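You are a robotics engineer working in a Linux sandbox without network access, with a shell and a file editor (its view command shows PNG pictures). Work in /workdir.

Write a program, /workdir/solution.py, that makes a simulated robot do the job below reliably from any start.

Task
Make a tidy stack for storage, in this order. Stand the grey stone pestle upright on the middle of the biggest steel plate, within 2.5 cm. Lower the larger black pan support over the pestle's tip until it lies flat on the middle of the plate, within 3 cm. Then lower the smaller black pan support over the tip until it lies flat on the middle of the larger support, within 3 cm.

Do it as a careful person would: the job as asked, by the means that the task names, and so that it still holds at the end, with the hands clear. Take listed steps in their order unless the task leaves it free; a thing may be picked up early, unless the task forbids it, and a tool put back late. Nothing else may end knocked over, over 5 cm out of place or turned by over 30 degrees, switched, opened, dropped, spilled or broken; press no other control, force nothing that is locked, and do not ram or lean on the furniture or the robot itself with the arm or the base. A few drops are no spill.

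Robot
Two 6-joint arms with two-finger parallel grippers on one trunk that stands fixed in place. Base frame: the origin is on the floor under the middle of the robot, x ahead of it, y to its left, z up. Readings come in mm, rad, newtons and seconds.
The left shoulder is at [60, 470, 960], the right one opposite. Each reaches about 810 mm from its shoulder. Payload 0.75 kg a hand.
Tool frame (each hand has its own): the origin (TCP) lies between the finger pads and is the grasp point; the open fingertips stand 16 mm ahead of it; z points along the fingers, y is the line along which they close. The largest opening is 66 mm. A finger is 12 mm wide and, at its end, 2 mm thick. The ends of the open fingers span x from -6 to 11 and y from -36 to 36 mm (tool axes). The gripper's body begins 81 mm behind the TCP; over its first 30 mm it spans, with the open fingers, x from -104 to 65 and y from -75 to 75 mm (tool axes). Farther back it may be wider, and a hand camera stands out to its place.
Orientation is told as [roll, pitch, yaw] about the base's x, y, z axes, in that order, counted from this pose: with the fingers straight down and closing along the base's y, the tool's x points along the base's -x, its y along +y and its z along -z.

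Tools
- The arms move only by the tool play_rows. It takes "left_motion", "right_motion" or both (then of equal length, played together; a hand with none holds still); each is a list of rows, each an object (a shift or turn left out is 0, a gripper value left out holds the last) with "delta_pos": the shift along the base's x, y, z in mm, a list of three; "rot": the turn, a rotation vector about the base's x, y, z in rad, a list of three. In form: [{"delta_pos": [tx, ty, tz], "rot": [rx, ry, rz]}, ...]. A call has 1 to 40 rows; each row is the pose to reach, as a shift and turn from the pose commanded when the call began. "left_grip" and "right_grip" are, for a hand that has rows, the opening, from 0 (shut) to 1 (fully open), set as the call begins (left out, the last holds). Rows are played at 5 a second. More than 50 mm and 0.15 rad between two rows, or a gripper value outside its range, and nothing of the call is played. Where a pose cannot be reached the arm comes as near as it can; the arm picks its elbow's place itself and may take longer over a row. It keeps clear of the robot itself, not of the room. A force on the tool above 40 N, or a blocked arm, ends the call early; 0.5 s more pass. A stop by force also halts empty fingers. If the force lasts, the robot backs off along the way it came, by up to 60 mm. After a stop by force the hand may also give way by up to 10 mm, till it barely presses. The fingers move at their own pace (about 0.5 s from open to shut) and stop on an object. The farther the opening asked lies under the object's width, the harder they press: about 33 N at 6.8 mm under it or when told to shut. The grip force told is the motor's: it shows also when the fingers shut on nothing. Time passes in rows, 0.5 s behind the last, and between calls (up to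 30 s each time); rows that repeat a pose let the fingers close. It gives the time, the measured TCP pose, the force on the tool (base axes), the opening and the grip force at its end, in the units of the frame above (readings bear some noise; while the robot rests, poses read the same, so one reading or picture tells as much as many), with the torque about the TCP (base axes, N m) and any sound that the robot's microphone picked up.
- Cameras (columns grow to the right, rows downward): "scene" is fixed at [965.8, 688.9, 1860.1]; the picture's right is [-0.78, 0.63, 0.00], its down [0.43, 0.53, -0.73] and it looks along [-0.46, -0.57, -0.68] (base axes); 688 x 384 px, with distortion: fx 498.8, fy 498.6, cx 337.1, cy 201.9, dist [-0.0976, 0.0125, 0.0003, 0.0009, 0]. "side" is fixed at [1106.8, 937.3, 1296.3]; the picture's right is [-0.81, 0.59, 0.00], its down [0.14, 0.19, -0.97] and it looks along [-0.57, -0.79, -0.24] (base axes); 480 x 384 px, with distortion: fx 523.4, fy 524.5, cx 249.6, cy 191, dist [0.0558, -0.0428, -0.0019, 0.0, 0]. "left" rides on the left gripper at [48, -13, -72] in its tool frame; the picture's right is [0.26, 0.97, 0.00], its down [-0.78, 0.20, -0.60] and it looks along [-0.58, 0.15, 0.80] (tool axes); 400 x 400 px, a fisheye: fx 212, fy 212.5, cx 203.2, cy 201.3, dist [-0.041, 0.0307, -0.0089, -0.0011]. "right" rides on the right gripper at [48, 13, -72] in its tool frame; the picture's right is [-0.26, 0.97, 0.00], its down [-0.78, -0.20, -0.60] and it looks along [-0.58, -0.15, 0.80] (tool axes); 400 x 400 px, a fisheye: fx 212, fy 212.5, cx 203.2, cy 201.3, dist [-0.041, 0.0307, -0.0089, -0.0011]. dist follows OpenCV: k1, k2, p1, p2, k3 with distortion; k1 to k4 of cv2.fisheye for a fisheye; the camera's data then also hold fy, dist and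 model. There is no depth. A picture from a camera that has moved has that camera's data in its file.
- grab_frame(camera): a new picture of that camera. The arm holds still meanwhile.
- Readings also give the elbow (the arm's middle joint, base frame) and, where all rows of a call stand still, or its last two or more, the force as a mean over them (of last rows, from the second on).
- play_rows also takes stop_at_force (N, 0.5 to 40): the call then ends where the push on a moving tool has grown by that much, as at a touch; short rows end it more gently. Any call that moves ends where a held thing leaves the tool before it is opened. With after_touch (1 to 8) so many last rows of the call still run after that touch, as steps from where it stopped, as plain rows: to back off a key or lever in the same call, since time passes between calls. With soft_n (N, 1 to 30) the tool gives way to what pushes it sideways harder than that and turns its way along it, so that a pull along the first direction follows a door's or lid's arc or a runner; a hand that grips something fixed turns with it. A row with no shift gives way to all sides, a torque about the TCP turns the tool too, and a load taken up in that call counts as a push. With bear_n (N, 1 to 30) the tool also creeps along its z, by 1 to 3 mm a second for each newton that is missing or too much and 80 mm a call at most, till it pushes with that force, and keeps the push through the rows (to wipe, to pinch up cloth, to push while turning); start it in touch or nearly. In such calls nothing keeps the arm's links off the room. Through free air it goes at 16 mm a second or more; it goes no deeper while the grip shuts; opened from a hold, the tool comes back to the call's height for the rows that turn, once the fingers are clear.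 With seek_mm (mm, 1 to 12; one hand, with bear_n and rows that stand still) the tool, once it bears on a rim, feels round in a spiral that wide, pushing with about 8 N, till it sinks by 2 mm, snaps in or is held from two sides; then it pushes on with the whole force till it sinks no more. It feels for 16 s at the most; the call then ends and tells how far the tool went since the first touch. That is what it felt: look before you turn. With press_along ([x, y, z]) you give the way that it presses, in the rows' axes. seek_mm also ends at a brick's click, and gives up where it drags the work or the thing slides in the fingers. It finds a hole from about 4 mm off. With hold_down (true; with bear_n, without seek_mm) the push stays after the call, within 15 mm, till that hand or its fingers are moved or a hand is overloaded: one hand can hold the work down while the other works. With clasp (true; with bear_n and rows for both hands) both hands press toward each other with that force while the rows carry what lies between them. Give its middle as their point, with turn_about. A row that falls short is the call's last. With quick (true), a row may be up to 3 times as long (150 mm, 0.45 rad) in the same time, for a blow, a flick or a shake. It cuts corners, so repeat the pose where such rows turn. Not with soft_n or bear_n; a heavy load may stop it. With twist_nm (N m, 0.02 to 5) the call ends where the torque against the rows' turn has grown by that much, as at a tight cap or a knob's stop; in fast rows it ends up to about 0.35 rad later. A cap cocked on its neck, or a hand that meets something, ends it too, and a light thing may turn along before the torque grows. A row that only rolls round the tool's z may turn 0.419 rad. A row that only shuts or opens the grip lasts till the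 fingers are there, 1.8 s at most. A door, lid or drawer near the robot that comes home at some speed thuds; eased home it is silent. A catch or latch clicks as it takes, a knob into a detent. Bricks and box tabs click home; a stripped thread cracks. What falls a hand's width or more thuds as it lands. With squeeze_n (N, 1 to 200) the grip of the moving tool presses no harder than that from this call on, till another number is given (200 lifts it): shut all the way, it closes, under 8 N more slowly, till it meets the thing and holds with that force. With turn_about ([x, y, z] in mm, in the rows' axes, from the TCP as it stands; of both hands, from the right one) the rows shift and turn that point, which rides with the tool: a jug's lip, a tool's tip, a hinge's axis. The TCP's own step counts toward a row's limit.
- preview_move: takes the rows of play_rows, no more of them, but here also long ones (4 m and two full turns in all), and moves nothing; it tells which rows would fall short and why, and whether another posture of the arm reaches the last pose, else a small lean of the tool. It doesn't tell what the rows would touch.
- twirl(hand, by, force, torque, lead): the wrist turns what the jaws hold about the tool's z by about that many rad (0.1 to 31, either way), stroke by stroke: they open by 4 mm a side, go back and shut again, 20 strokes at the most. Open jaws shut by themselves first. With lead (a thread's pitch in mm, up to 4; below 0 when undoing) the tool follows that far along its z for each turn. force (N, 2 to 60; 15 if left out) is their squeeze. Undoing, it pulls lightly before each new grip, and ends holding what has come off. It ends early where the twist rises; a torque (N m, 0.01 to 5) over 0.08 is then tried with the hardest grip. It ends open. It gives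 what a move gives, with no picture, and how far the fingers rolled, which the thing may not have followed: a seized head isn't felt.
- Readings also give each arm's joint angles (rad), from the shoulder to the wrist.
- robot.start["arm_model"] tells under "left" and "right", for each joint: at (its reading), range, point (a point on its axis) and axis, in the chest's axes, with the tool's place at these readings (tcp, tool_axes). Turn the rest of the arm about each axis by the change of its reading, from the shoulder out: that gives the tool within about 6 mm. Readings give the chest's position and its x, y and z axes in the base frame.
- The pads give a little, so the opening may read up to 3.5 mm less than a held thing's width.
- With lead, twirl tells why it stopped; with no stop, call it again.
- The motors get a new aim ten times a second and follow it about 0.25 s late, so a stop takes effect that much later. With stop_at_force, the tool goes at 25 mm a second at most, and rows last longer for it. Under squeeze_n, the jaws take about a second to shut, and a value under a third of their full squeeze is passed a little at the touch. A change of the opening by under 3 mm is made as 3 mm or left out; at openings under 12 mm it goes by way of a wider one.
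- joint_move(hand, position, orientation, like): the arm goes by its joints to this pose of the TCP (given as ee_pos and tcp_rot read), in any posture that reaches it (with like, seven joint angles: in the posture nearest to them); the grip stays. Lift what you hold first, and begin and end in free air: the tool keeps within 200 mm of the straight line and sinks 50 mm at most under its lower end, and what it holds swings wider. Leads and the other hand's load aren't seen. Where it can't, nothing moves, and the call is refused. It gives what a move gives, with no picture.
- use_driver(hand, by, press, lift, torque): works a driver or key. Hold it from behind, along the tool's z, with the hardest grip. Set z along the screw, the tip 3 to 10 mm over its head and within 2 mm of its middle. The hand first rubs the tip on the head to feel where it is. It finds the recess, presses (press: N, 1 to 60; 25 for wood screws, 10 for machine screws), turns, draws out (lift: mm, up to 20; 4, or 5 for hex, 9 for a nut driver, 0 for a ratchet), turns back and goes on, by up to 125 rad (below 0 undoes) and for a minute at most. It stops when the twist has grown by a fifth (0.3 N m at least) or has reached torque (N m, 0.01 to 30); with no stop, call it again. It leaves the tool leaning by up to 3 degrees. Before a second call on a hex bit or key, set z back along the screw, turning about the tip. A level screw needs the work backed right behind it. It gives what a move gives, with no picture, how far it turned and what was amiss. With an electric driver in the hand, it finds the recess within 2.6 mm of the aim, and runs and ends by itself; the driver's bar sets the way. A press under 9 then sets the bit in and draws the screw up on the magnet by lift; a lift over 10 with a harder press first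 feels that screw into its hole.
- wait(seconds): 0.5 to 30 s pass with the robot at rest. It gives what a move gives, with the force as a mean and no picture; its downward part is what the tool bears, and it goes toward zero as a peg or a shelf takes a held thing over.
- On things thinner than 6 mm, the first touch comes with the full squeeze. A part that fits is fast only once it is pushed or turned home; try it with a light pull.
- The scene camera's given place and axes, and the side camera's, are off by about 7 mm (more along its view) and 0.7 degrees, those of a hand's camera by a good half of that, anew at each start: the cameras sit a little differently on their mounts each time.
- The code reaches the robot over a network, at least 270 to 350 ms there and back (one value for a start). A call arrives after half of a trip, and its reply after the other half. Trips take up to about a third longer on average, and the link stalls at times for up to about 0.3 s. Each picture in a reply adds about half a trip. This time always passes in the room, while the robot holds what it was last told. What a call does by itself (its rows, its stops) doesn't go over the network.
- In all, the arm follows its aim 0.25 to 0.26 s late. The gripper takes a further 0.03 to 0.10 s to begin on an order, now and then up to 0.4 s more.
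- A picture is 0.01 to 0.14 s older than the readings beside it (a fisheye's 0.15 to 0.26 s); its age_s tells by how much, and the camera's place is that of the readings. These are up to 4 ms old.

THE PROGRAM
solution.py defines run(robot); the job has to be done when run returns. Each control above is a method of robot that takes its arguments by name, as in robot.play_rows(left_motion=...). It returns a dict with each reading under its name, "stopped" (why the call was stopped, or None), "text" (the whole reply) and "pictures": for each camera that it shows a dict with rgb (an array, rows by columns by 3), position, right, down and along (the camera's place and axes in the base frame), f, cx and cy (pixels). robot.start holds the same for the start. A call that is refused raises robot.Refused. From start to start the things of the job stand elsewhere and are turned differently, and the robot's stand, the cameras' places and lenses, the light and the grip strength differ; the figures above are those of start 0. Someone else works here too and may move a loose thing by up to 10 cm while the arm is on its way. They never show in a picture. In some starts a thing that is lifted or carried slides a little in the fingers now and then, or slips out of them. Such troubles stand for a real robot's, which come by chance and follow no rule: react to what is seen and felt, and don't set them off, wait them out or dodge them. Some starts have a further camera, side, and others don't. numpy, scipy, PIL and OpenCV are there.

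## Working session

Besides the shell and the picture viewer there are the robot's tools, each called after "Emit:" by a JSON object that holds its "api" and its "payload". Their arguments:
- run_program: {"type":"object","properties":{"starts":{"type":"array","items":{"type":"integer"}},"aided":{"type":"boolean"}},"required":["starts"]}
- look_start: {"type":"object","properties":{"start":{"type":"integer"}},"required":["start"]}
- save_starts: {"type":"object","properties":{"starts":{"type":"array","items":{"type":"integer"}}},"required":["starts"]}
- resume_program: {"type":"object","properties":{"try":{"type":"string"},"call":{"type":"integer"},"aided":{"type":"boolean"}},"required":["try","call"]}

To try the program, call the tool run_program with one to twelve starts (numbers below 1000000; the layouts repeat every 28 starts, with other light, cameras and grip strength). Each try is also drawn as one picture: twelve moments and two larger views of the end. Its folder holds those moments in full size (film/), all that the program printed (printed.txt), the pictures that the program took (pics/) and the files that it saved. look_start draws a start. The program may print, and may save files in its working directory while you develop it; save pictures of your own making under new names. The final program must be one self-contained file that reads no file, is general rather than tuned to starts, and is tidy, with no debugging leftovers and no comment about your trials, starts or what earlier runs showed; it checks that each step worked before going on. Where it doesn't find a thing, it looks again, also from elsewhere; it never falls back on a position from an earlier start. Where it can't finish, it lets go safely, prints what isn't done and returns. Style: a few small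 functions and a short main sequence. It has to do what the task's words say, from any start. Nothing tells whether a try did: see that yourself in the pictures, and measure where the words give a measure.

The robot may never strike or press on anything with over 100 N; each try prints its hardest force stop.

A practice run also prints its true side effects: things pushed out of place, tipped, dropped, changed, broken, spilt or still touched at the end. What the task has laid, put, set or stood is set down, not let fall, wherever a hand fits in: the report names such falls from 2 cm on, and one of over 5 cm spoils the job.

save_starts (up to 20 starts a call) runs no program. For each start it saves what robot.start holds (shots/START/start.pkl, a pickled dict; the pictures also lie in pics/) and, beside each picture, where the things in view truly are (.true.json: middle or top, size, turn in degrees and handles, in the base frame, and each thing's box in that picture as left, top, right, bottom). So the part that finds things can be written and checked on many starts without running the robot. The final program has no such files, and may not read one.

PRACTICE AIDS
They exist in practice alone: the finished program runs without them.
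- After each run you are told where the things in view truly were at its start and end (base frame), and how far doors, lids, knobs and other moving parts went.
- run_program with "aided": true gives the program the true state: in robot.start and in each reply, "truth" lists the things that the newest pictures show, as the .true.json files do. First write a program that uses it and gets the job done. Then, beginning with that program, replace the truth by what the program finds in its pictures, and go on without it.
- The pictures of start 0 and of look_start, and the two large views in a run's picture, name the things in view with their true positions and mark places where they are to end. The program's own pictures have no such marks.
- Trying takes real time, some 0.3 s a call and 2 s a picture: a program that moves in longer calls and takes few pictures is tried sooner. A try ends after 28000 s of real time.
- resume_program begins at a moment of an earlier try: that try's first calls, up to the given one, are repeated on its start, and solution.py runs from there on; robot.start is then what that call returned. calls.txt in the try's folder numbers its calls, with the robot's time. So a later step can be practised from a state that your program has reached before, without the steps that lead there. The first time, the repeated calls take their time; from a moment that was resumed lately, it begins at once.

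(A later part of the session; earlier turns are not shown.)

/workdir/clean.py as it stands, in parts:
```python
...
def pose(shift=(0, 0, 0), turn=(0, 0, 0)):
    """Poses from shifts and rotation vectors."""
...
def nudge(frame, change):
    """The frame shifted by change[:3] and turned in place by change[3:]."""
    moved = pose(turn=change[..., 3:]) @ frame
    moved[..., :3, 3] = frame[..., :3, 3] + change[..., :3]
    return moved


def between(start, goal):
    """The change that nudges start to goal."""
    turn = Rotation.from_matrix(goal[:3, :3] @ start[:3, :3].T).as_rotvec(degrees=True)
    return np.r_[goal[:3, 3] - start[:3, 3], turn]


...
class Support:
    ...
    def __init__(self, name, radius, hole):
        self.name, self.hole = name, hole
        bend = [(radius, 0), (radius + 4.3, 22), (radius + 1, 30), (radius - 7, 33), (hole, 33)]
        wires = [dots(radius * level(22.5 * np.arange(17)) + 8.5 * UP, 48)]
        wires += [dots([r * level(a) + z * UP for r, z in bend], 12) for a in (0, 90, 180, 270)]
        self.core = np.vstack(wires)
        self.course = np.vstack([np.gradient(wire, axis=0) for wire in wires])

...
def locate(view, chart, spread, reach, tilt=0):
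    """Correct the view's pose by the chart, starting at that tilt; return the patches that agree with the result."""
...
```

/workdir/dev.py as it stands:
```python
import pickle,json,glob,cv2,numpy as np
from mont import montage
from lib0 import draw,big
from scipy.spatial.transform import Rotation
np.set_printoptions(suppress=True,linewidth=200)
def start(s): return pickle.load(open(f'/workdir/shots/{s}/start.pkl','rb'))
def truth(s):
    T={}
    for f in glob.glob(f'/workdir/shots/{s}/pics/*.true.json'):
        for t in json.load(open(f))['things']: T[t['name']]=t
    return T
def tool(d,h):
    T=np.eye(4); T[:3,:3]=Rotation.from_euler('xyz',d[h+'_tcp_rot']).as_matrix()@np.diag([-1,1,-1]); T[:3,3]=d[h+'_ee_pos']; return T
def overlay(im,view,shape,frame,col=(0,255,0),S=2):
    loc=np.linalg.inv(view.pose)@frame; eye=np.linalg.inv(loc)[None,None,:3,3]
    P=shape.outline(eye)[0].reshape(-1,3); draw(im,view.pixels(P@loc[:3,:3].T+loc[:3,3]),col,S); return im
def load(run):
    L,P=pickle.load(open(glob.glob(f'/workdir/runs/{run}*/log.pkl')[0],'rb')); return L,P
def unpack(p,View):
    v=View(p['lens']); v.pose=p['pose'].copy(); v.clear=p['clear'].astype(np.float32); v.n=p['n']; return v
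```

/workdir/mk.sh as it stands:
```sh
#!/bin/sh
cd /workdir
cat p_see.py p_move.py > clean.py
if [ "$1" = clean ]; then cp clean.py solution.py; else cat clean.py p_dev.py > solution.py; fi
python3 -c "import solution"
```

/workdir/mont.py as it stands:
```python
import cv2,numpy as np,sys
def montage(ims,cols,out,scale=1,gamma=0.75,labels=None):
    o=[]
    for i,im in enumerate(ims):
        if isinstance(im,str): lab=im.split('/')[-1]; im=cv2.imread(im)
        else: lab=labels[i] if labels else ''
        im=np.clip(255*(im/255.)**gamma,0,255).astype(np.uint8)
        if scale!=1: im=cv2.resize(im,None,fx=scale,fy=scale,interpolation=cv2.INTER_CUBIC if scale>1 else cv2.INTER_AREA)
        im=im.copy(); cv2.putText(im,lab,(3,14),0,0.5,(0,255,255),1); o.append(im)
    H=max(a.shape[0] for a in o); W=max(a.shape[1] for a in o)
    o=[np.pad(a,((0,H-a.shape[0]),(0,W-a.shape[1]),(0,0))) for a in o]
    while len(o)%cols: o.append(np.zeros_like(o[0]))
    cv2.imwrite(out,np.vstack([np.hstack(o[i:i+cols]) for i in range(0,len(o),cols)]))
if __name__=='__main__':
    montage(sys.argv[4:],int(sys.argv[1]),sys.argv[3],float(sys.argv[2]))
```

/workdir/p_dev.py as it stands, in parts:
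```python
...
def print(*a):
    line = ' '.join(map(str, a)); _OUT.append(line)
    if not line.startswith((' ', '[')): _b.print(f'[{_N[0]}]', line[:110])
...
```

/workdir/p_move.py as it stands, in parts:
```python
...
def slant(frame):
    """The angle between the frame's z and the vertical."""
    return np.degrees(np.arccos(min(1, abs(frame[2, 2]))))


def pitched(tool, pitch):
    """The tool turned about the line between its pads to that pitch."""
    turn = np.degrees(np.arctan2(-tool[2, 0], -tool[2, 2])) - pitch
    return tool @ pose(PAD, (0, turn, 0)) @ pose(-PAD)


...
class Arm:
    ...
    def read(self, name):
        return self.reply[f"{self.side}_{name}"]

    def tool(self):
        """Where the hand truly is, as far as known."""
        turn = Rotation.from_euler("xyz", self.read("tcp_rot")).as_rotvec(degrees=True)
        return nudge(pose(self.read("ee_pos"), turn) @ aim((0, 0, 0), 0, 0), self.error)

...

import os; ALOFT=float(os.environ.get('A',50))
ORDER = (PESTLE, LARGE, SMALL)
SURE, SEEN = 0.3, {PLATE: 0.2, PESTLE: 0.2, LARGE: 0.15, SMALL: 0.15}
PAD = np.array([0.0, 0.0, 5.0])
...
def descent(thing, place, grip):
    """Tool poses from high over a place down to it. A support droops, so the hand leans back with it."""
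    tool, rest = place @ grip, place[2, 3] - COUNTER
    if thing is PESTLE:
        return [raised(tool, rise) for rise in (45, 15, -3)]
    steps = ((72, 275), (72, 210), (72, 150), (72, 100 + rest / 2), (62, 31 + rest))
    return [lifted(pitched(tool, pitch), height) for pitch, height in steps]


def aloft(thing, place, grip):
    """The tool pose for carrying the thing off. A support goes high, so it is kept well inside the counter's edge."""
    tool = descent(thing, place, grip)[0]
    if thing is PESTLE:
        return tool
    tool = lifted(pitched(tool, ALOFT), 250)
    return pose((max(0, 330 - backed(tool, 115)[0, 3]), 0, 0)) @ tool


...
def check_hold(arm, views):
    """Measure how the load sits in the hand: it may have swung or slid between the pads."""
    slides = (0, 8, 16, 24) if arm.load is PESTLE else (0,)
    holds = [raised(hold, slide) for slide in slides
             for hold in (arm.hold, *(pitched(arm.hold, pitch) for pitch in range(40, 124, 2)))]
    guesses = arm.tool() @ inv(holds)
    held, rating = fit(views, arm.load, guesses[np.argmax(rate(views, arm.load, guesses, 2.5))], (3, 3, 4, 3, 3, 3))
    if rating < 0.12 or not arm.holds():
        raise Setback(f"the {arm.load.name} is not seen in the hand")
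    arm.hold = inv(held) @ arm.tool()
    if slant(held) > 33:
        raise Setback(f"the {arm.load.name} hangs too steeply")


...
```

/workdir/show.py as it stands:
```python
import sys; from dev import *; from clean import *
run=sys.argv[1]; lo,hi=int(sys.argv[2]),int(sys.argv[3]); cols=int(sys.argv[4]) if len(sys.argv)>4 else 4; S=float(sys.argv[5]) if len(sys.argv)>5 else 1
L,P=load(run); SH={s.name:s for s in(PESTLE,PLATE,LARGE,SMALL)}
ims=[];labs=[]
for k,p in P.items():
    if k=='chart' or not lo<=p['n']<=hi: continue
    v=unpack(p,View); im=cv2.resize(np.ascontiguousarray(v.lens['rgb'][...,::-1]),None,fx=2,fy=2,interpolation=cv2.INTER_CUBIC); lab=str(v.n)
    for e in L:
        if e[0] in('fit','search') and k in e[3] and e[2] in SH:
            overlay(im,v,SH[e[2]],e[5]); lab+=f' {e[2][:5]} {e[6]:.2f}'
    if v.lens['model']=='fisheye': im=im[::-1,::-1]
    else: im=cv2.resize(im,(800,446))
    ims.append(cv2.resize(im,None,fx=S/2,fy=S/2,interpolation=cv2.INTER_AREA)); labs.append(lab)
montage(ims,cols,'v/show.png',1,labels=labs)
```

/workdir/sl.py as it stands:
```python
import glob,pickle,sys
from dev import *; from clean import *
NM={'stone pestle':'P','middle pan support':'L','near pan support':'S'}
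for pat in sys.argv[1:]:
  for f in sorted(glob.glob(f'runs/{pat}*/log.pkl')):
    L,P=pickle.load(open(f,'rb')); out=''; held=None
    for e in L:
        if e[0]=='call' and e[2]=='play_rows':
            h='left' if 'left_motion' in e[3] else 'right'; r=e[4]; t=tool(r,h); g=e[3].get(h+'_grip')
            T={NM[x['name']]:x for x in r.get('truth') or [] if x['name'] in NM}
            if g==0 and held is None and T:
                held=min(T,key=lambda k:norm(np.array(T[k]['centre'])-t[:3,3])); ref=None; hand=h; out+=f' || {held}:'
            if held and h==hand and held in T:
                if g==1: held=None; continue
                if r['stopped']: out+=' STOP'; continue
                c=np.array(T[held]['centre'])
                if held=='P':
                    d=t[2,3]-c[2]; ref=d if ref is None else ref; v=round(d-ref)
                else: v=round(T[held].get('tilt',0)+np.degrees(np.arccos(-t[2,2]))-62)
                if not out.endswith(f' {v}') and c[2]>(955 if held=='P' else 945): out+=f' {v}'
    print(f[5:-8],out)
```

```bash
cd /workdir && python3 - <<'E'
s=open('p_move.py').read()
def rep(a,b):
    global s
    assert s.count(a)==1,(s.count(a),a); s=s.replace(a,b)
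rep("import os; ALOFT=float(os.environ.get('A',50))\n","")
rep("pitched(tool, ALOFT)","pitched(tool, 50)")
rep('''def pitched(tool, pitch):
    """The tool turned about the line between its pads to that pitch."""
    turn = np.degrees(np.arctan2(-tool[2, 0], -tool[2, 2])) - pitch
    return tool @ pose(PAD, (0, turn, 0)) @ pose(-PAD)
''','''def pitch_of(tool):
    return np.degrees(np.arctan2(-tool[2, 0], -tool[2, 2]))


def pitched(tool, pitch):
    """The tool turned about the line between its pads to that pitch."""
    return tool @ pose(PAD, (0, pitch_of(tool) - pitch, 0)) @ pose(-PAD)
''')
rep("    if slant(held) > 33:","    if pitch_of(arm.hold) > 105:")
rep("((72, 275), ","((72, 185 + thing.radius), ")
open('p_move.py','w').write(s)
s=open('p_see.py').read()
rep("self.name, self.hole = name, hole","self.name, self.radius, self.hole = name, radius, hole")
open('p_see.py','w').write(s)
E
./mk.sh; python3 -m pyflakes clean.py 2>/dev/null; sed -n '/^def check_hold/,/^def run/p' p_move.py | head -70
```

```text
def check_hold(arm, views):
    """Measure how the load sits in the hand: it may have swung or slid between the pads."""
    slides = (0, 8, 16, 24) if arm.load is PESTLE else (0,)
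    holds = [raised(hold, slide) for slide in slides
             for hold in (arm.hold, *(pitched(arm.hold, pitch) for pitch in range(40, 124, 2)))]
    guesses = arm.tool() @ inv(holds)
    held, rating = fit(views, arm.load, guesses[np.argmax(rate(views, arm.load, guesses, 2.5))], (3, 3, 4, 3, 3, 3))
    if rating < 0.12 or not arm.holds():
        raise Setback(f"the {arm.load.name} is not seen in the hand")
    arm.hold = inv(held) @ arm.tool()
    if pitch_of(arm.hold) > 105:
        raise Setback(f"the {arm.load.name} hangs too steeply")


def put(kitchen, arm, thing, goal):
    """Carry the thing over its goal and lower it in steps, aiming anew before each."""
    guide, last = GUIDES[thing], len(route(thing, goal, arm.hold)) - 1
    for step in range(last + 1):
        views = kitchen.views()
        check_hold(arm, views)
        if not kitchen.track(guide, views) or apart(goal, kitchen.places[guide]) > 20:
            raise Setback(f"the {guide.name} is not where it was")
        goal[:2, 3] = kitchen.places[guide][:2, 3]
        pace, within = ((22, 10), (18, 5), (12, 3))[min(step, 2)]
        arm.move(route(thing, goal, arm.hold)[step], pace, within, 2 if step == last else 5)
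    kitchen.places[thing], arm.load = goal, None


def let_go(kitchen, arm):
    """Put back what the hand still carries, open it and draw it clear."""
    if arm.load and arm.holds():
        high = aloft(arm.load, kitchen.places[arm.load], arm.hold)
        *_, low, down = descent(arm.load, kitchen.places[arm.load], arm.hold)
        for tool in (lifted(arm.tool(), high[2, 3] - COUNTER + 15), high, low):
            arm.move(tool, 15, 15)
        arm.move(down, 12, 4, 2)
    elif arm.load:
        arm.move(raised(arm.tool(), 40), within=15)
    arm.load = None
    if arm.read("width") < 60:
        arm.grip(1)
    if arm.tool()[2, 3] < COUNTER + 200:
        arm.move(raised(backed(arm.tool(), 40), 50), 15, 30)
        arm.move(lifted(arm.tool(), 240), within=30)


def run(robot):
```

Emit:
{"api": "run_program", "payload": {"starts": [7,10,22,8], "aided": true}}

```text
start 7: the program ran to its end; ended at 320 s after 141 calls; force stops 0; side effects: none; picture: runs/017_start7/film.png
truly, at the start (base frame, mm): stone pestle middle [321.0, 238.0, 936.0], turned 47.0 degrees; steel dinner plate middle [570.0, 10.0, 872.0], turned 90.0 degrees; middle pan support middle [398.0, -315.0, 878.0], turned -46.0 degrees; near pan support middle [478.0, 422.0, 878.0], turned 92.0 degrees; fourth top prep drawer middle [440.0, 165.0, 717.0], slid to 0.0 (shut 0.0, open 290.0); fifth top prep drawer middle [440.0, -305.0, 717.0], slid to 0.0 (shut 0.0, open 290.0)
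truly, at the end (base frame, mm): stone pestle middle [577.0, 11.0, 940.0], turned 24.0 degrees; steel dinner plate middle [570.0, 10.0, 872.0], turned 90.0 degrees; middle pan support middle [574.0, 13.0, 882.0], turned -20.0 degrees; near pan support middle [578.0, 15.0, 914.0], turned 25.0 degrees; mustard seed tumbler middle [600.0, -390.0, 895.0], turned -90.0 degrees; sweet lime half middle [635.0, 205.0, 878.0], turned -90.0 degrees; sweet lime half middle [645.0, 270.0, 878.0], turned -90.0 degrees; fruit plate middle [660.0, 235.0, 869.0], turned -90.0 degrees; spice box lid middle [700.0, -230.0, 932.0], turned -90.0 degrees
truly, parts that move: fourth top prep drawer slides from 0 (shut) to 290 (open) mm: 0 at the start, 0 to 0 on the way, 0 at the end; fifth top prep drawer slides from 0 (shut) to 290 (open) mm: 0 at the start, 0 to 0 on the way, 0 at the end; coconut scraper crank turns from 0 (shut) to 360 (open) degrees: 0 at the start, 0 to 0 on the way, 0 at the end
[141] The stack is complete.

start 10: the program ran to its end; ended at 828 s after 327 calls; force stops 0; side effects: none; picture: runs/017_start10/film.png
truly, at the start (base frame, mm): stone pestle middle [328.0, 75.0, 936.0], turned -126.0 degrees; steel dinner plate middle [570.0, 60.0, 872.0], turned 90.0 degrees; middle pan support middle [403.0, -276.0, 878.0], turned -62.0 degrees; near pan support middle [396.0, 367.0, 878.0], turned -124.0 degrees; fifth top prep drawer middle [440.0, -255.0, 717.0], slid to 0.0 (shut 0.0, open 290.0); mustard seed tumbler middle [600.0, -340.0, 895.0], turned -90.0 degrees; fourth top prep drawer middle [440.0, 215.0, 717.0], slid to 0.0 (shut 0.0, open 290.0)
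truly, at the end (base frame, mm): stone pestle middle [569.0, 60.0, 940.0], turned -137.0 degrees; steel dinner plate middle [570.0, 60.0, 872.0], turned 90.0 degrees; middle pan support middle [566.0, 60.0, 882.0], turned -16.0 degrees; near pan support middle [570.0, 63.0, 914.0], turned -51.0 degrees; mustard seed tumbler middle [600.0, -340.0, 895.0], turned -90.0 degrees; sweet lime half middle [635.0, 255.0, 878.0], turned -90.0 degrees; sweet lime half middle [645.0, 320.0, 878.0], turned -90.0 degrees; fruit plate middle [660.0, 285.0, 869.0], turned -90.0 degrees; fifth top prep drawer middle [440.0, -255.0, 717.0], slid to 0.0 (shut 0.0, open 290.0); spice box lid middle [700.0, -180.0, 932.0], turned -90.0 degrees
truly, parts that move: fifth top prep drawer slides from 0 (shut) to 290 (open) mm: 0 at the start, 0 to 0 on the way, 0 at the end; fourth top prep drawer slides from 0 (shut) to 290 (open) mm: 0 at the start, 0 to 0 on the way, 0 at the end; coconut scraper crank turns from 0 (shut) to 360 (open) degrees: 0 at the start, 0 to 0 on the way, 0 at the end; fifth middle prep drawer slides from 0 (shut) to 290 (open) mm: 0 at the start, 0 to 0 on the way, 0 at the end
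[117] Setback: the smaller support is not seen in the hand
[147] Setback: the smaller support is not seen in the hand
[177] Setback: the smaller support is not seen in the hand
[222] Setback: the smaller support is not seen in the hand
[237] Setback: the smaller support is no longer under the hand
[243] Setback: the smaller support is no longer under the hand
[249] Setback: the smaller support is no longer under the hand
[255] Setback: the smaller support is no longer under the hand
[261] Setback: the smaller support is no longer under the hand
[267] Setback: the smaller support is no longer under the hand
[273] Setback: the smaller support is no longer under the hand
[327] The stack is complete.

start 22: the program ran to its end; ended at 317 s after 143 calls; force stops 0; side effects: none; picture: runs/017_start22/film.png
truly, at the start (base frame, mm): stone pestle middle [339.0, 11.0, 936.0], turned 47.0 degrees; steel dinner plate middle [570.0, -40.0, 872.0], turned 90.0 degrees; middle pan support middle [403.0, -442.0, 878.0], turned -152.0 degrees; near pan support middle [370.0, 296.0, 878.0], turned -86.0 degrees; mustard seed tumbler middle [600.0, -440.0, 895.0], turned -90.0 degrees; spice box lid middle [700.0, -280.0, 932.0], turned -90.0 degrees; round spice box middle [700.0, -280.0, 888.0], turned -90.0 degrees; fifth top prep drawer middle [440.0, -355.0, 717.0], slid to 0.0 (shut 0.0, open 290.0); fourth top prep drawer middle [440.0, 115.0, 717.0], slid to 0.0 (shut 0.0, open 290.0); sweet lime half middle [635.0, 155.0, 878.0], turned -90.0 degrees; checked wiping cloth middle [747.0, -513.0, 861.0], its own corners [[846.0, -607.0, 861.0], [851.0, -429.0, 861.0], [654.0, -423.0, 861.0], [649.0, -600.0, 861.0]], 100% lying open; sweet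 lime half middle [645.0, 220.0, 878.0], turned -90.0 degrees
truly, at the end (base frame, mm): stone pestle middle [568.0, -38.0, 940.0], turned 65.0 degrees; steel dinner plate middle [570.0, -40.0, 872.0], turned 90.0 degrees; middle pan support middle [574.0, -42.0, 882.0], turned 146.0 degrees; near pan support middle [562.0, -40.0, 914.0], turned -164.0 degrees; mustard seed tumbler middle [600.0, -440.0, 895.0], turned -90.0 degrees; sweet lime half middle [645.0, 220.0, 878.0], turned -90.0 degrees; sweet lime half middle [635.0, 155.0, 878.0], turned -90.0 degrees; spice box lid middle [700.0, -280.0, 932.0], turned -90.0 degrees
truly, parts that move: fifth top prep drawer slides from 0 (shut) to 290 (open) mm: 0 at the start, 0 to 0 on the way, 0 at the end; fourth top prep drawer slides from 0 (shut) to 290 (open) mm: 0 at the start, 0 to 0 on the way, 0 at the end; coconut scraper crank turns from 0 (shut) to 360 (open) degrees: 0 at the start, 0 to 0 on the way, 0 at the end; third top prep drawer slides from 0 (shut) to 290 (open) mm: 0 at the start, 0 to 0 on the way, 0 at the end
[143] The stack is complete.

start 8: the program ran to its end; ended at 348 s after 151 calls; force stops 0; side effects: none; picture: runs/017_start8/film.png
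truly, at the start (base frame, mm): stone pestle middle [379.0, 30.0, 936.0], turned 172.0 degrees; steel dinner plate middle [570.0, 10.0, 872.0], turned 90.0 degrees; middle pan support middle [439.0, -338.0, 878.0], turned -14.0 degrees; near pan support middle [430.0, 378.0, 878.0], turned -133.0 degrees; fourth top prep drawer middle [440.0, 165.0, 717.0], slid to 0.0 (shut 0.0, open 290.0); sweet lime half middle [635.0, 205.0, 878.0], turned -90.0 degrees; mustard seed tumbler middle [600.0, -390.0, 895.0], turned -90.0 degrees; spice box lid middle [700.0, -230.0, 932.0], turned -90.0 degrees; fifth top prep drawer middle [440.0, -305.0, 717.0], slid to 0.0 (shut 0.0, open 290.0)
truly, at the end (base frame, mm): stone pestle middle [565.0, 10.0, 940.0], turned 146.0 degrees; steel dinner plate middle [570.0, 10.0, 872.0], turned 90.0 degrees; middle pan support middle [567.0, 9.0, 882.0], turned 64.0 degrees; near pan support middle [567.0, 14.0, 914.0], turned -59.0 degrees; mustard seed tumbler middle [600.0, -390.0, 895.0], turned -90.0 degrees; sweet lime half middle [635.0, 205.0, 878.0], turned -90.0 degrees; sweet lime half middle [645.0, 270.0, 878.0], turned -90.0 degrees; spice box lid middle [700.0, -230.0, 932.0], turned -90.0 degrees; fruit plate middle [660.0, 235.0, 869.0], turned -90.0 degrees
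truly, parts that move: fourth top prep drawer slides from 0 (shut) to 290 (open) mm: 0 at the start, 0 to 0 on the way, 0 at the end; fifth top prep drawer slides from 0 (shut) to 290 (open) mm: 0 at the start, 0 to 0 on the way, 0 at the end; coconut scraper crank turns from 0 (shut) to 360 (open) degrees: 0 at the start, 0 to 0 on the way, 0 at the end
[101] Setback: stopped in row 8 (left hand): the held thing left the tool; the commanded pose is now the measured on
[151] The stack is complete.
```

```bash
cd /workdir; awk '/^\[10[0-9]\]/{f=1} /^\[118\]/{f=0} f' runs/017_start10/log.txt | cut -c1-215 | tail -32; python3 sl.py 017 | cut -c1-250
```

```text
[100] t=223.5 left n=11 d=[  17.7    6.7 -132.9] r=[ 2.9 -3.7  6.2] -> [385.0, 453.7, 965.3] F=[1.0, 3.7, 7.9] w=65.6 gf=0.1 q=[ -30.   64.   82. -134.]    
   [101] locate n=99 [ 0.3 -3.9  4.7 -1.3 -0.8 -1. ] cam z=86
      fit smaller support r=0.56 at [386.3 356.2 858.7] tilt [-0. -0.] yaw 101 moved [ 0.8 -1.3 -0.4  0.  -0.  -1.5]  | true[396.0, 367.0, 878.0] tilt 0 yaw -124.0 err [ -9.7 -10.8  -0.8]
[102] t=226.9 left n=9 d=[  8.3 -19.6 -68.1] r=[1.6 1.8 0.5] -> [392.9, 434.8, 897.4] F=[-2.1, 1.7, 6.7] w=65.6 gf=0.1 q=[ -26.   68.   73. -143.]    
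   [103] locate n=0 [0. 0. 0. 0. 0. 0.] cam z=21
   [103] locate n=0 [0. 0. 0. 0. 0. 0.] cam z=21
   [103] locate n=0 [0. 0. 0. 0. 0. 0.] cam z=21
      fit smaller support r=0.33 at [387.2 355.  855.3] tilt [-0. -0.] yaw 102 moved [ 0.8 -1.2 -3.4  0.   0.   0.6]  | true[396.0, 367.0, 878.0] tilt 0 yaw -124.0 err [ -8.8 -12.   -4.2]
[104] t=228.9 left n=2 d=[ 0.7 -2.1 -3.6] r=[0.1 0.2 0.5] -> [395.5, 432.5, 894.3] F=[1.9, 2.7, 5.5] w=65.6 gf=0.0 q=[ -25.   69.   72. -143.]    
   [105] locate n=0 [0. 0. 0. 0. 0. 0.] cam z=18
   [105] locate n=0 [0. 0. 0. 0. 0. 0.] cam z=18
   [105] locate n=0 [0. 0. 0. 0. 0. 0.] cam z=18
      fit smaller support r=0.30 at [387.8 355.5 855.5] tilt [-0. -0.] yaw 102 moved [ 0.7  0.5  0.2  0.  -0.   0.3]  | true[396.0, 367.0, 878.0] tilt 0 yaw -124.0 err [ -8.2 -11.5  -4. ]
[106] t=234.2 left n=7 d=[0. 0. 0.] r=[0. 0. 0.] -> [395.0, 431.7, 893.0] F=[1.1, 3.9, 5.0] w=9.9 gf=16.4 q=[ -25.   69.   72. -143.] {'squeeze_n': 18, 'left_grip': 0}   
[107] t=237.4 left n=12 d=[  0.   0. 115.] r=[0. 0. 0.] -> [392.1, 432.7, 993.0] F=[1.5, -0.3, -14.1] w=9.9 gf=16.6 q=[ -25.   63.   81. -122.]    
[108] t=238.8 left n=3 d=[0. 0. 0.] r=[0. 0. 0.] -> [392.2, 432.9, 993.8] F=[1.9, -0.2, -13.5] w=9.6 gf=33.4 q=[ -25.   63.   81. -122.] {'squeeze_n': 200, 'left_grip': 0}   
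[109] t=241.6 left n=10 d=[  2.9  -1.8 121.3] r=[12.   0.2 -0.1] -> [402.6, 433.6, 1111.1] F=[1.0, 0.2, -12.8] w=9.6 gf=33.3 q=[-21.  51.  88. -96.]    
   [111] locate n=363 [ 1.8  6.4 -6.2  2.7  1.4  1.2] cam z=248
   [112] locate n=575 [-1.4 -0.5  0.5  0.1 -0.3  0. ] cam z=322
      fit smaller support r=0.40 at [ 392.9  398.9 1040.5] tilt [  7.8 -37.1] yaw 103 moved [-0.1  3.   1.5  0.7 -0.2 -0.9]  | true[406.0, 396.0, 1059.0] tilt 43 yaw -131.0 err [-10.6  -9.1  -4.6]
      fit pestle r=0.45 at [557.9  59.2 860.9] tilt [ 0. -0.] yaw -10 moved [-1.7  0.4 -0.6  0.  -0.  -0. ]  | true[569.0, 60.0, 940.0] tilt 0 yaw -137.0 err [-11.1  -0.8  -3.1]
[113] t=252.2 left n=26 d=[   2.3 -340.4   25.2] r=[-18.1 -19.3  70.9] -> [401.5, 89.9, 1140.1] F=[-5.3, 16.9, -7.5] w=9.6 gf=32.9 q=[ 69. -78.  68.  94.]    
[114] t=253.6 left n=3 d=[ 3.4  3.3 -3.8] r=[-5.1  2.8 -0.3] -> [404.7, 88.3, 1131.7] F=[1.6, -7.6, -0.6] w=9.6 gf=33.1 q=[ 68. -75.  66.  97.]    
   [116] locate n=0 [0. 0. 0. 0. 0. 0.] cam z=228
   [116] locate n=0 [0. 0. 0. 0. 0. 0.] cam z=228
   [116] locate n=0 [0. 0. 0. 0. 0. 0.] cam z=228
   [117] locate n=587 [-0.2 -0.2  0.3  0.  -0.1  0. ] cam z=322
      fit smaller support r=0.11 at [ 426.9   66.5 1072.4] tilt [17.6 -2.3] yaw 176 moved [ 0.3  0.2  0.6  0.1 -0.1  0.4]  | true[459.0, 88.0, 1120.0] tilt 14 yaw -45.0 err [-26.4 -22.2 -30.1]
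Setback: the smaller support is not seen in the hand
017_start10  || P: 0 2 7 6 9 10 11 10 || L: 28 27 29 28 29 28 29 27 26 || S: 30 32 26 25 33 30 || S: 29 31 25 24 32 29 || S: 34 37 30 37 34 || S: 35 36 30 29 30 29 31 30 37 || S: 31 33 27 25 27 26 27 26 27 26
017_start22  || P: -1 6 10 || L: 27 29 23 25 24 25 || S: 31 34 35 34 38 37
017_start7  || P: 0 1 0 1 || L: 27 28 29 34 33 32 33 32 33 32 || S: 25 24 25 24 25
017_start8  || P: 1 3 6 5 || L: 19 25 32 31 32 31 || S: STOP || S: 29 28
```

```bash
cd /workdir && awk '/^\[22[3-9]\]/{f=1} /^\[24[4-9]\]/{f=0} f' runs/017_start10/log.txt | grep -v "fit p\|fit l" | cut -c1-200 | head -40; python3 show.py 017_start10 115 117 3 1.0; cp v/show.png v/s1.png; python3 show.py 017_start10 237 243 4 1.0
```

```text
[223] t=531.6 left n=14 d=[  0.    0.  113.8] r=[0. 0. 0.] -> [527.7, 76.0, 1106.1] F=[1.4, -0.1, -13.9] w=9.6 gf=32.8 q=[ 55. -71.  54.  86.]    
[224] t=533.4 left n=5 d=[-6.5  6.1 36. ] r=[-3.  -1.6 -0.1] -> [523.0, 81.4, 1143.3] F=[1.6, -0.7, -12.1] w=9.6 gf=32.5 q=[ 55. -69.  55.  84.]    
[225] t=541.8 left n=38 d=[-139.3  314.7  -16.2] r=[ 16.   17.1 -74.8] -> [375.7, 405.3, 1163.8] F=[-10.5, -6.5, -11.4] w=9.6 gf=33.0 q=[-18.  54.  97. -83.]    
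[226] t=543.8 left n=6 d=[  8.   -9.2 -36.7] r=[-0.1 -5.7 -2.9] -> [384.0, 398.5, 1131.2] F=[0.4, 1.5, 3.6] w=9.6 gf=33.2 q=[-17.  54.  91. -94.]    
[227] t=548.2 left n=18 d=[  -0.4   -1.5 -156.5] r=[-22.   -2.8   0.9] -> [384.0, 395.0, 974.2] F=[2.1, 0.0, 2.9] w=9.6 gf=33.3 q=[ -22.   74.   85. -136.]    
[228] t=551.1 left n=11 d=[ -0.4   1.7 -70.9] r=[ 9.9 -0.2  0.3] -> [384.8, 397.9, 906.7] F=[2.5, 3.0, 5.0] w=9.6 gf=32.6 q=[ -21.   72.   74. -146.]    
[229] t=553.0 left n=3 d=[0. 0. 0.] r=[0. 0. 0.] -> [384.5, 396.2, 905.9] F=[2.7, 3.4, 4.9] w=65.6 gf=0.1 q=[ -21.   72.   74. -146.] {'squeeze_n': 200, 'left_grip': 1}   
[230] t=555.7 left n=10 d=[-5.9 35.2 68.1] r=[0. 0. 0.] -> [376.5, 429.9, 962.6] F=[0.1, -1.2, -10.6] w=65.6 gf=0.1 q=[ -27.   65.   83. -134.]    
[231] t=558.3 left n=9 d=[  0.    0.  154.5] r=[0. 0. 0.] -> [382.1, 433.2, 1115.1] F=[1.1, 0.6, -10.1] w=65.6 gf=0.1 q=[ -27.   65.   96. -106.]    
[232] t=562.5 left n=17 d=[ -48.5 -144.6   22. ] r=[50.1 19.  22.7] -> [328.1, 287.4, 1147.2] F=[-8.7, 7.4, -12.5] w=65.6 gf=0.1 q=[ 34.   0.  90. -20.]    
   [234] locate n=440 [10.7 13.5  6.6  1.5 -0.5  2.7] cam z=343
   [235] locate n=581 [-0.1 -0.1  0.   0.  -0.  -0. ] cam z=323
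      fit smaller support r=0.50 at [372.8 327.4 857.7] tilt [-0. -0.] yaw 99 moved [-5.  -1.5  2.5 -0.  -0.   0.2]  | true[383.0, 335.0, 878.0] tilt 0 yaw -126.0 err [-10.2  -7.6  -1.8]
      fit smaller support r=0.52 at [373.1 327.4 858.7] tilt [-1.2 -0.3] yaw 100 moved [ 0.3 -0.1  1.   0.3 -1.2  0.1]  | true[383.0, 335.0, 878.0] tilt 0 yaw -126.0 err [-10.3  -7.8  -0.8]
[236] t=576.1 left n=23 d=[-40.7  26.7 -56.3] r=[-29.3 -47.3  57.4] -> [287.9, 314.0, 1094.9] F=[2.4, 0.8, 6.0] w=65.6 gf=0.1 q=[ 75. -68.  78. 105.]    
   [237] locate n=71 [ 14.9 -10.2  18.3  -0.4  -2.7   2.3] cam z=222
      fit smaller support r=0.10 at [379.2 327.5 857.9] tilt [-0. -0.] yaw 97 moved [ 6.4  0.1  0.2  0.   0.  -2.4]  | true[383.0, 335.0, 878.0] tilt 0 yaw -126.0 err [-3.8 -7.5 -1.6]
      search smaller support r=0.09 at [379.5 324.1 859.9] tilt [-0.  0.] yaw 100   | true[383.0, 335.0, 878.0] tilt 0 yaw -126.0 err [ -3.5 -10.9   0.4]
Setback: the smaller support is no longer under the hand
[238] t=584.5 left n=24 d=[ 19.4 -36.8  13.8] r=[ 24.8  57.8 -57.1] -> [307.2, 276.4, 1105.8] F=[-10.1, 6.1, -9.8] w=65.6 gf=0.0 q=[ 36.   3.  92. -14.]    
   [240] locate n=476 [ -6.6   9.3 -18.6   0.1   2.9  -2.9] cam z=312
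   [241] locate n=586 [ 0.   0.1 -0.  -0.  -0.   0. ] cam z=323
      fit smaller support r=0.50 at [372.9 327.3 858.6] tilt [-0. -0.] yaw 100 moved [ 0.1 -0.1  0.9 -0.  -0.   0.3]  | true[383.0, 335.0, 878.0] tilt 0 yaw -126.0 err [-10.1  -7.7  -0.9]
      fit smaller support r=0.51 at [373.3 327.3 858.8] tilt [-1.  -0.1] yaw 99 moved [ 0.4  0.   0.2  0.2 -1.  -0.2]  | true[383.0, 335.0, 878.0] tilt 0 yaw -126.0 err [-10.   -7.7  -0.7]
[242] t=597.6 left n=24 d=[-20.3  36.6 -15.2] r=[-24.9 -57.8  56.3] -> [288.2, 312.4, 1093.9] F=[2.9, 1.4, 6.0] w=65.6 gf=0.1 q=[ 76. -69.  77. 105.]    
   [243] locate n=0 [0. 0. 0. 0. 0. 0.] cam z=204
   [243] locate n=225 [  9.8 -11.7  13.1  -0.1  -3.8   2.7] cam z=218
      fit smaller support r=0.12 at [376.7 326.2 858.7] tilt [-0. -0.] yaw 97 moved [ 3.8 -1.1  0.1 -0.  -0.  -2.3]  | true[383.0, 335.0, 878.0] tilt 0 yaw -126.0 err [-6.3 -8.8 -0.8]
      search smaller support r=0.11 at [376.1 324.6 860. ] tilt [ 0. -0.] yaw 9   | true[383.0, 335.0, 878.0] tilt 0 yaw -126.0 err [ -6.9 -10.4   0.5]
Setback: the smaller support is no longer under the hand
```

View /workdir/v/s1.png

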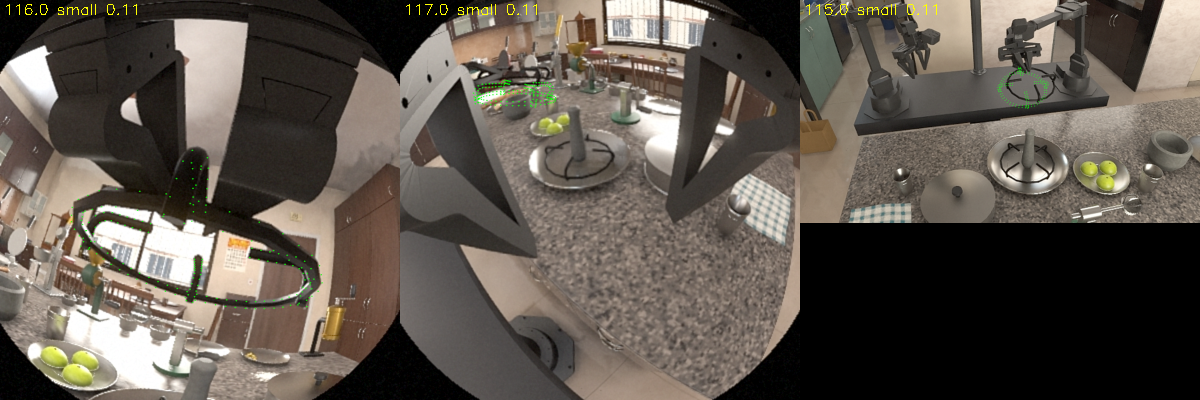

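View /workdir/v/show.png

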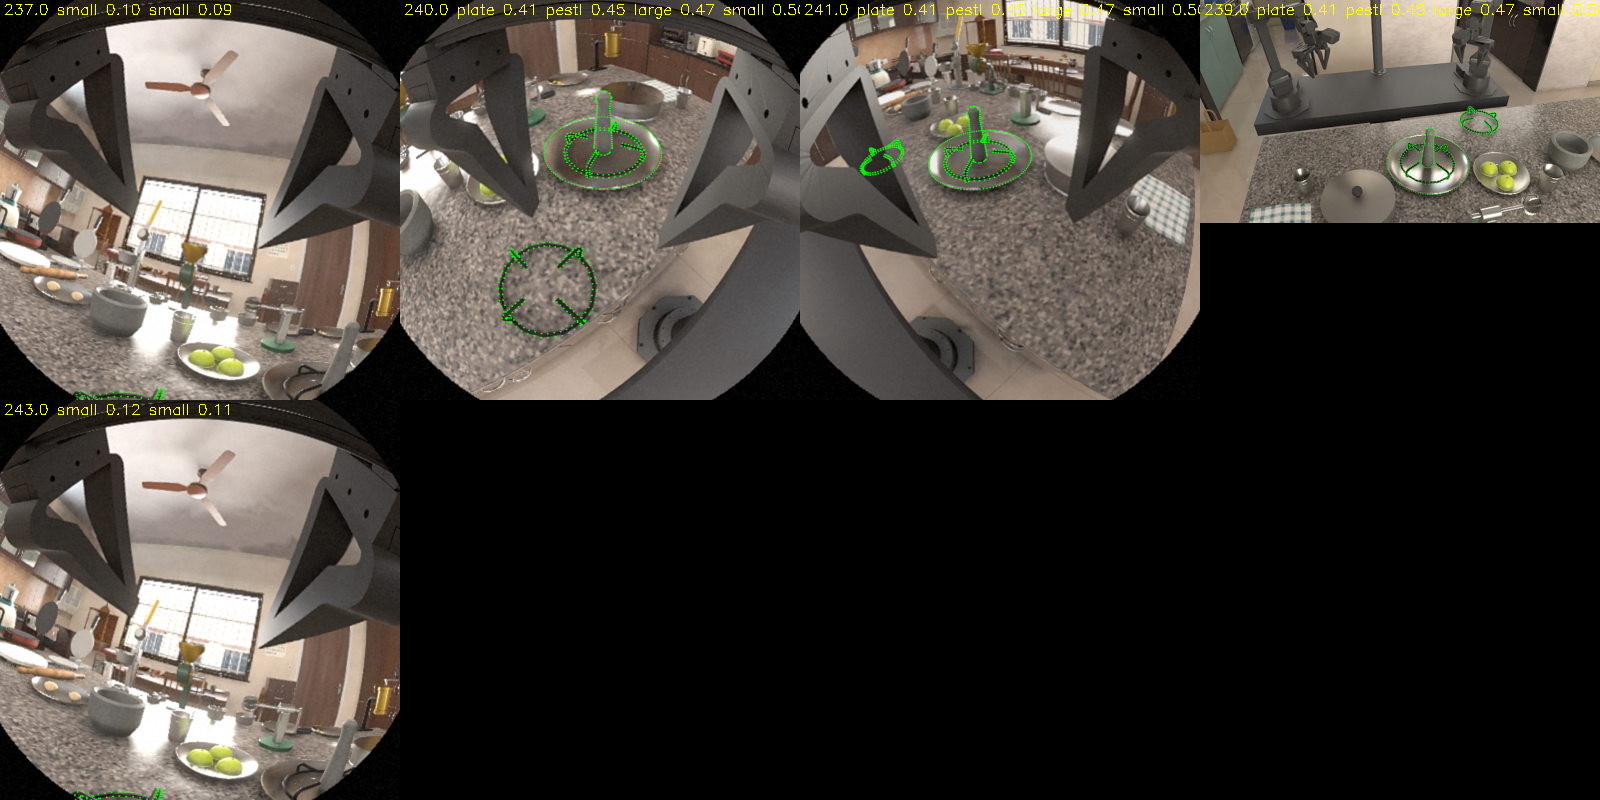

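```bash
cd /workdir && cat > t2.py <<'E'
import time,sys,glob
from dev import *; from clean import *
rng=np.random.default_rng(int(sys.argv[1])); V=[]
for f in sorted(glob.glob('runs/017*/log.pkl')):
    L,P=pickle.load(open(f,'rb')); seen=set()
    for e in L:
        if e[0]=='locate' and e[4]>60 and e[2] not in seen:
            seen.add(e[2]); p=P[e[2]]; z=p['pose'][2,3]-860; down=np.degrees(np.arccos(-p['pose'][2,2]))
            if 200<z<280 and 75<down<95: V.append((p,P['chart'],e[4]))
print(len(V),sorted(v[2] for v in V))
S=[(0,25),(-4,25),(4,25),(0,40),(-5,40),(5,40)]; R=[]
for k in range(30):
    p,chart,n=V[rng.integers(len(V))]; c=rng.normal(size=6)*[15,15,15,3,3,3]; row=[]
    for tilt,reach in S:
        v=unpack(p,View); v.pose=nudge(p['pose'],c); m=len(locate(v,chart,(8,8,6,2.5,2.5,2.5),reach,tilt)[0])
        d=between(p['pose'],v.pose); row.append(0 if m==0 else 1 if norm(d[:3])<12 else -1)
    R.append(row)
R=np.array(R); print('ok',(R==1).sum(0),'false',(R==-1).sum(0),'A',(R[:,:3]==1).any(1).sum(),'B',(R[:,[0,4,5]]==1).any(1).sum(),'C',(R[:,[0,3,4,5]]==1).any(1).sum())
E
time (OMP_NUM_THREADS=1 python3 t2.py 1 > a.txt & OMP_NUM_THREADS=1 python3 t2.py 2 > b.txt; wait); cat a.txt b.txt
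```

```text
12 [258, 272, 297, 314, 321, 323, 324, 347, 363, 386, 396, 438]
ok [28 22 20 29 27 27] false [0 0 1 0 0 1] A 29 B 30 C 30
12 [258, 272, 297, 314, 321, 323, 324, 347, 363, 386, 396, 438]
ok [27 23 24 28 27 25] false [0 0 0 0 1 0] A 29 B 30 C 30
real	2m58.579s
user	5m42.300s
sys	0m0.661s
```

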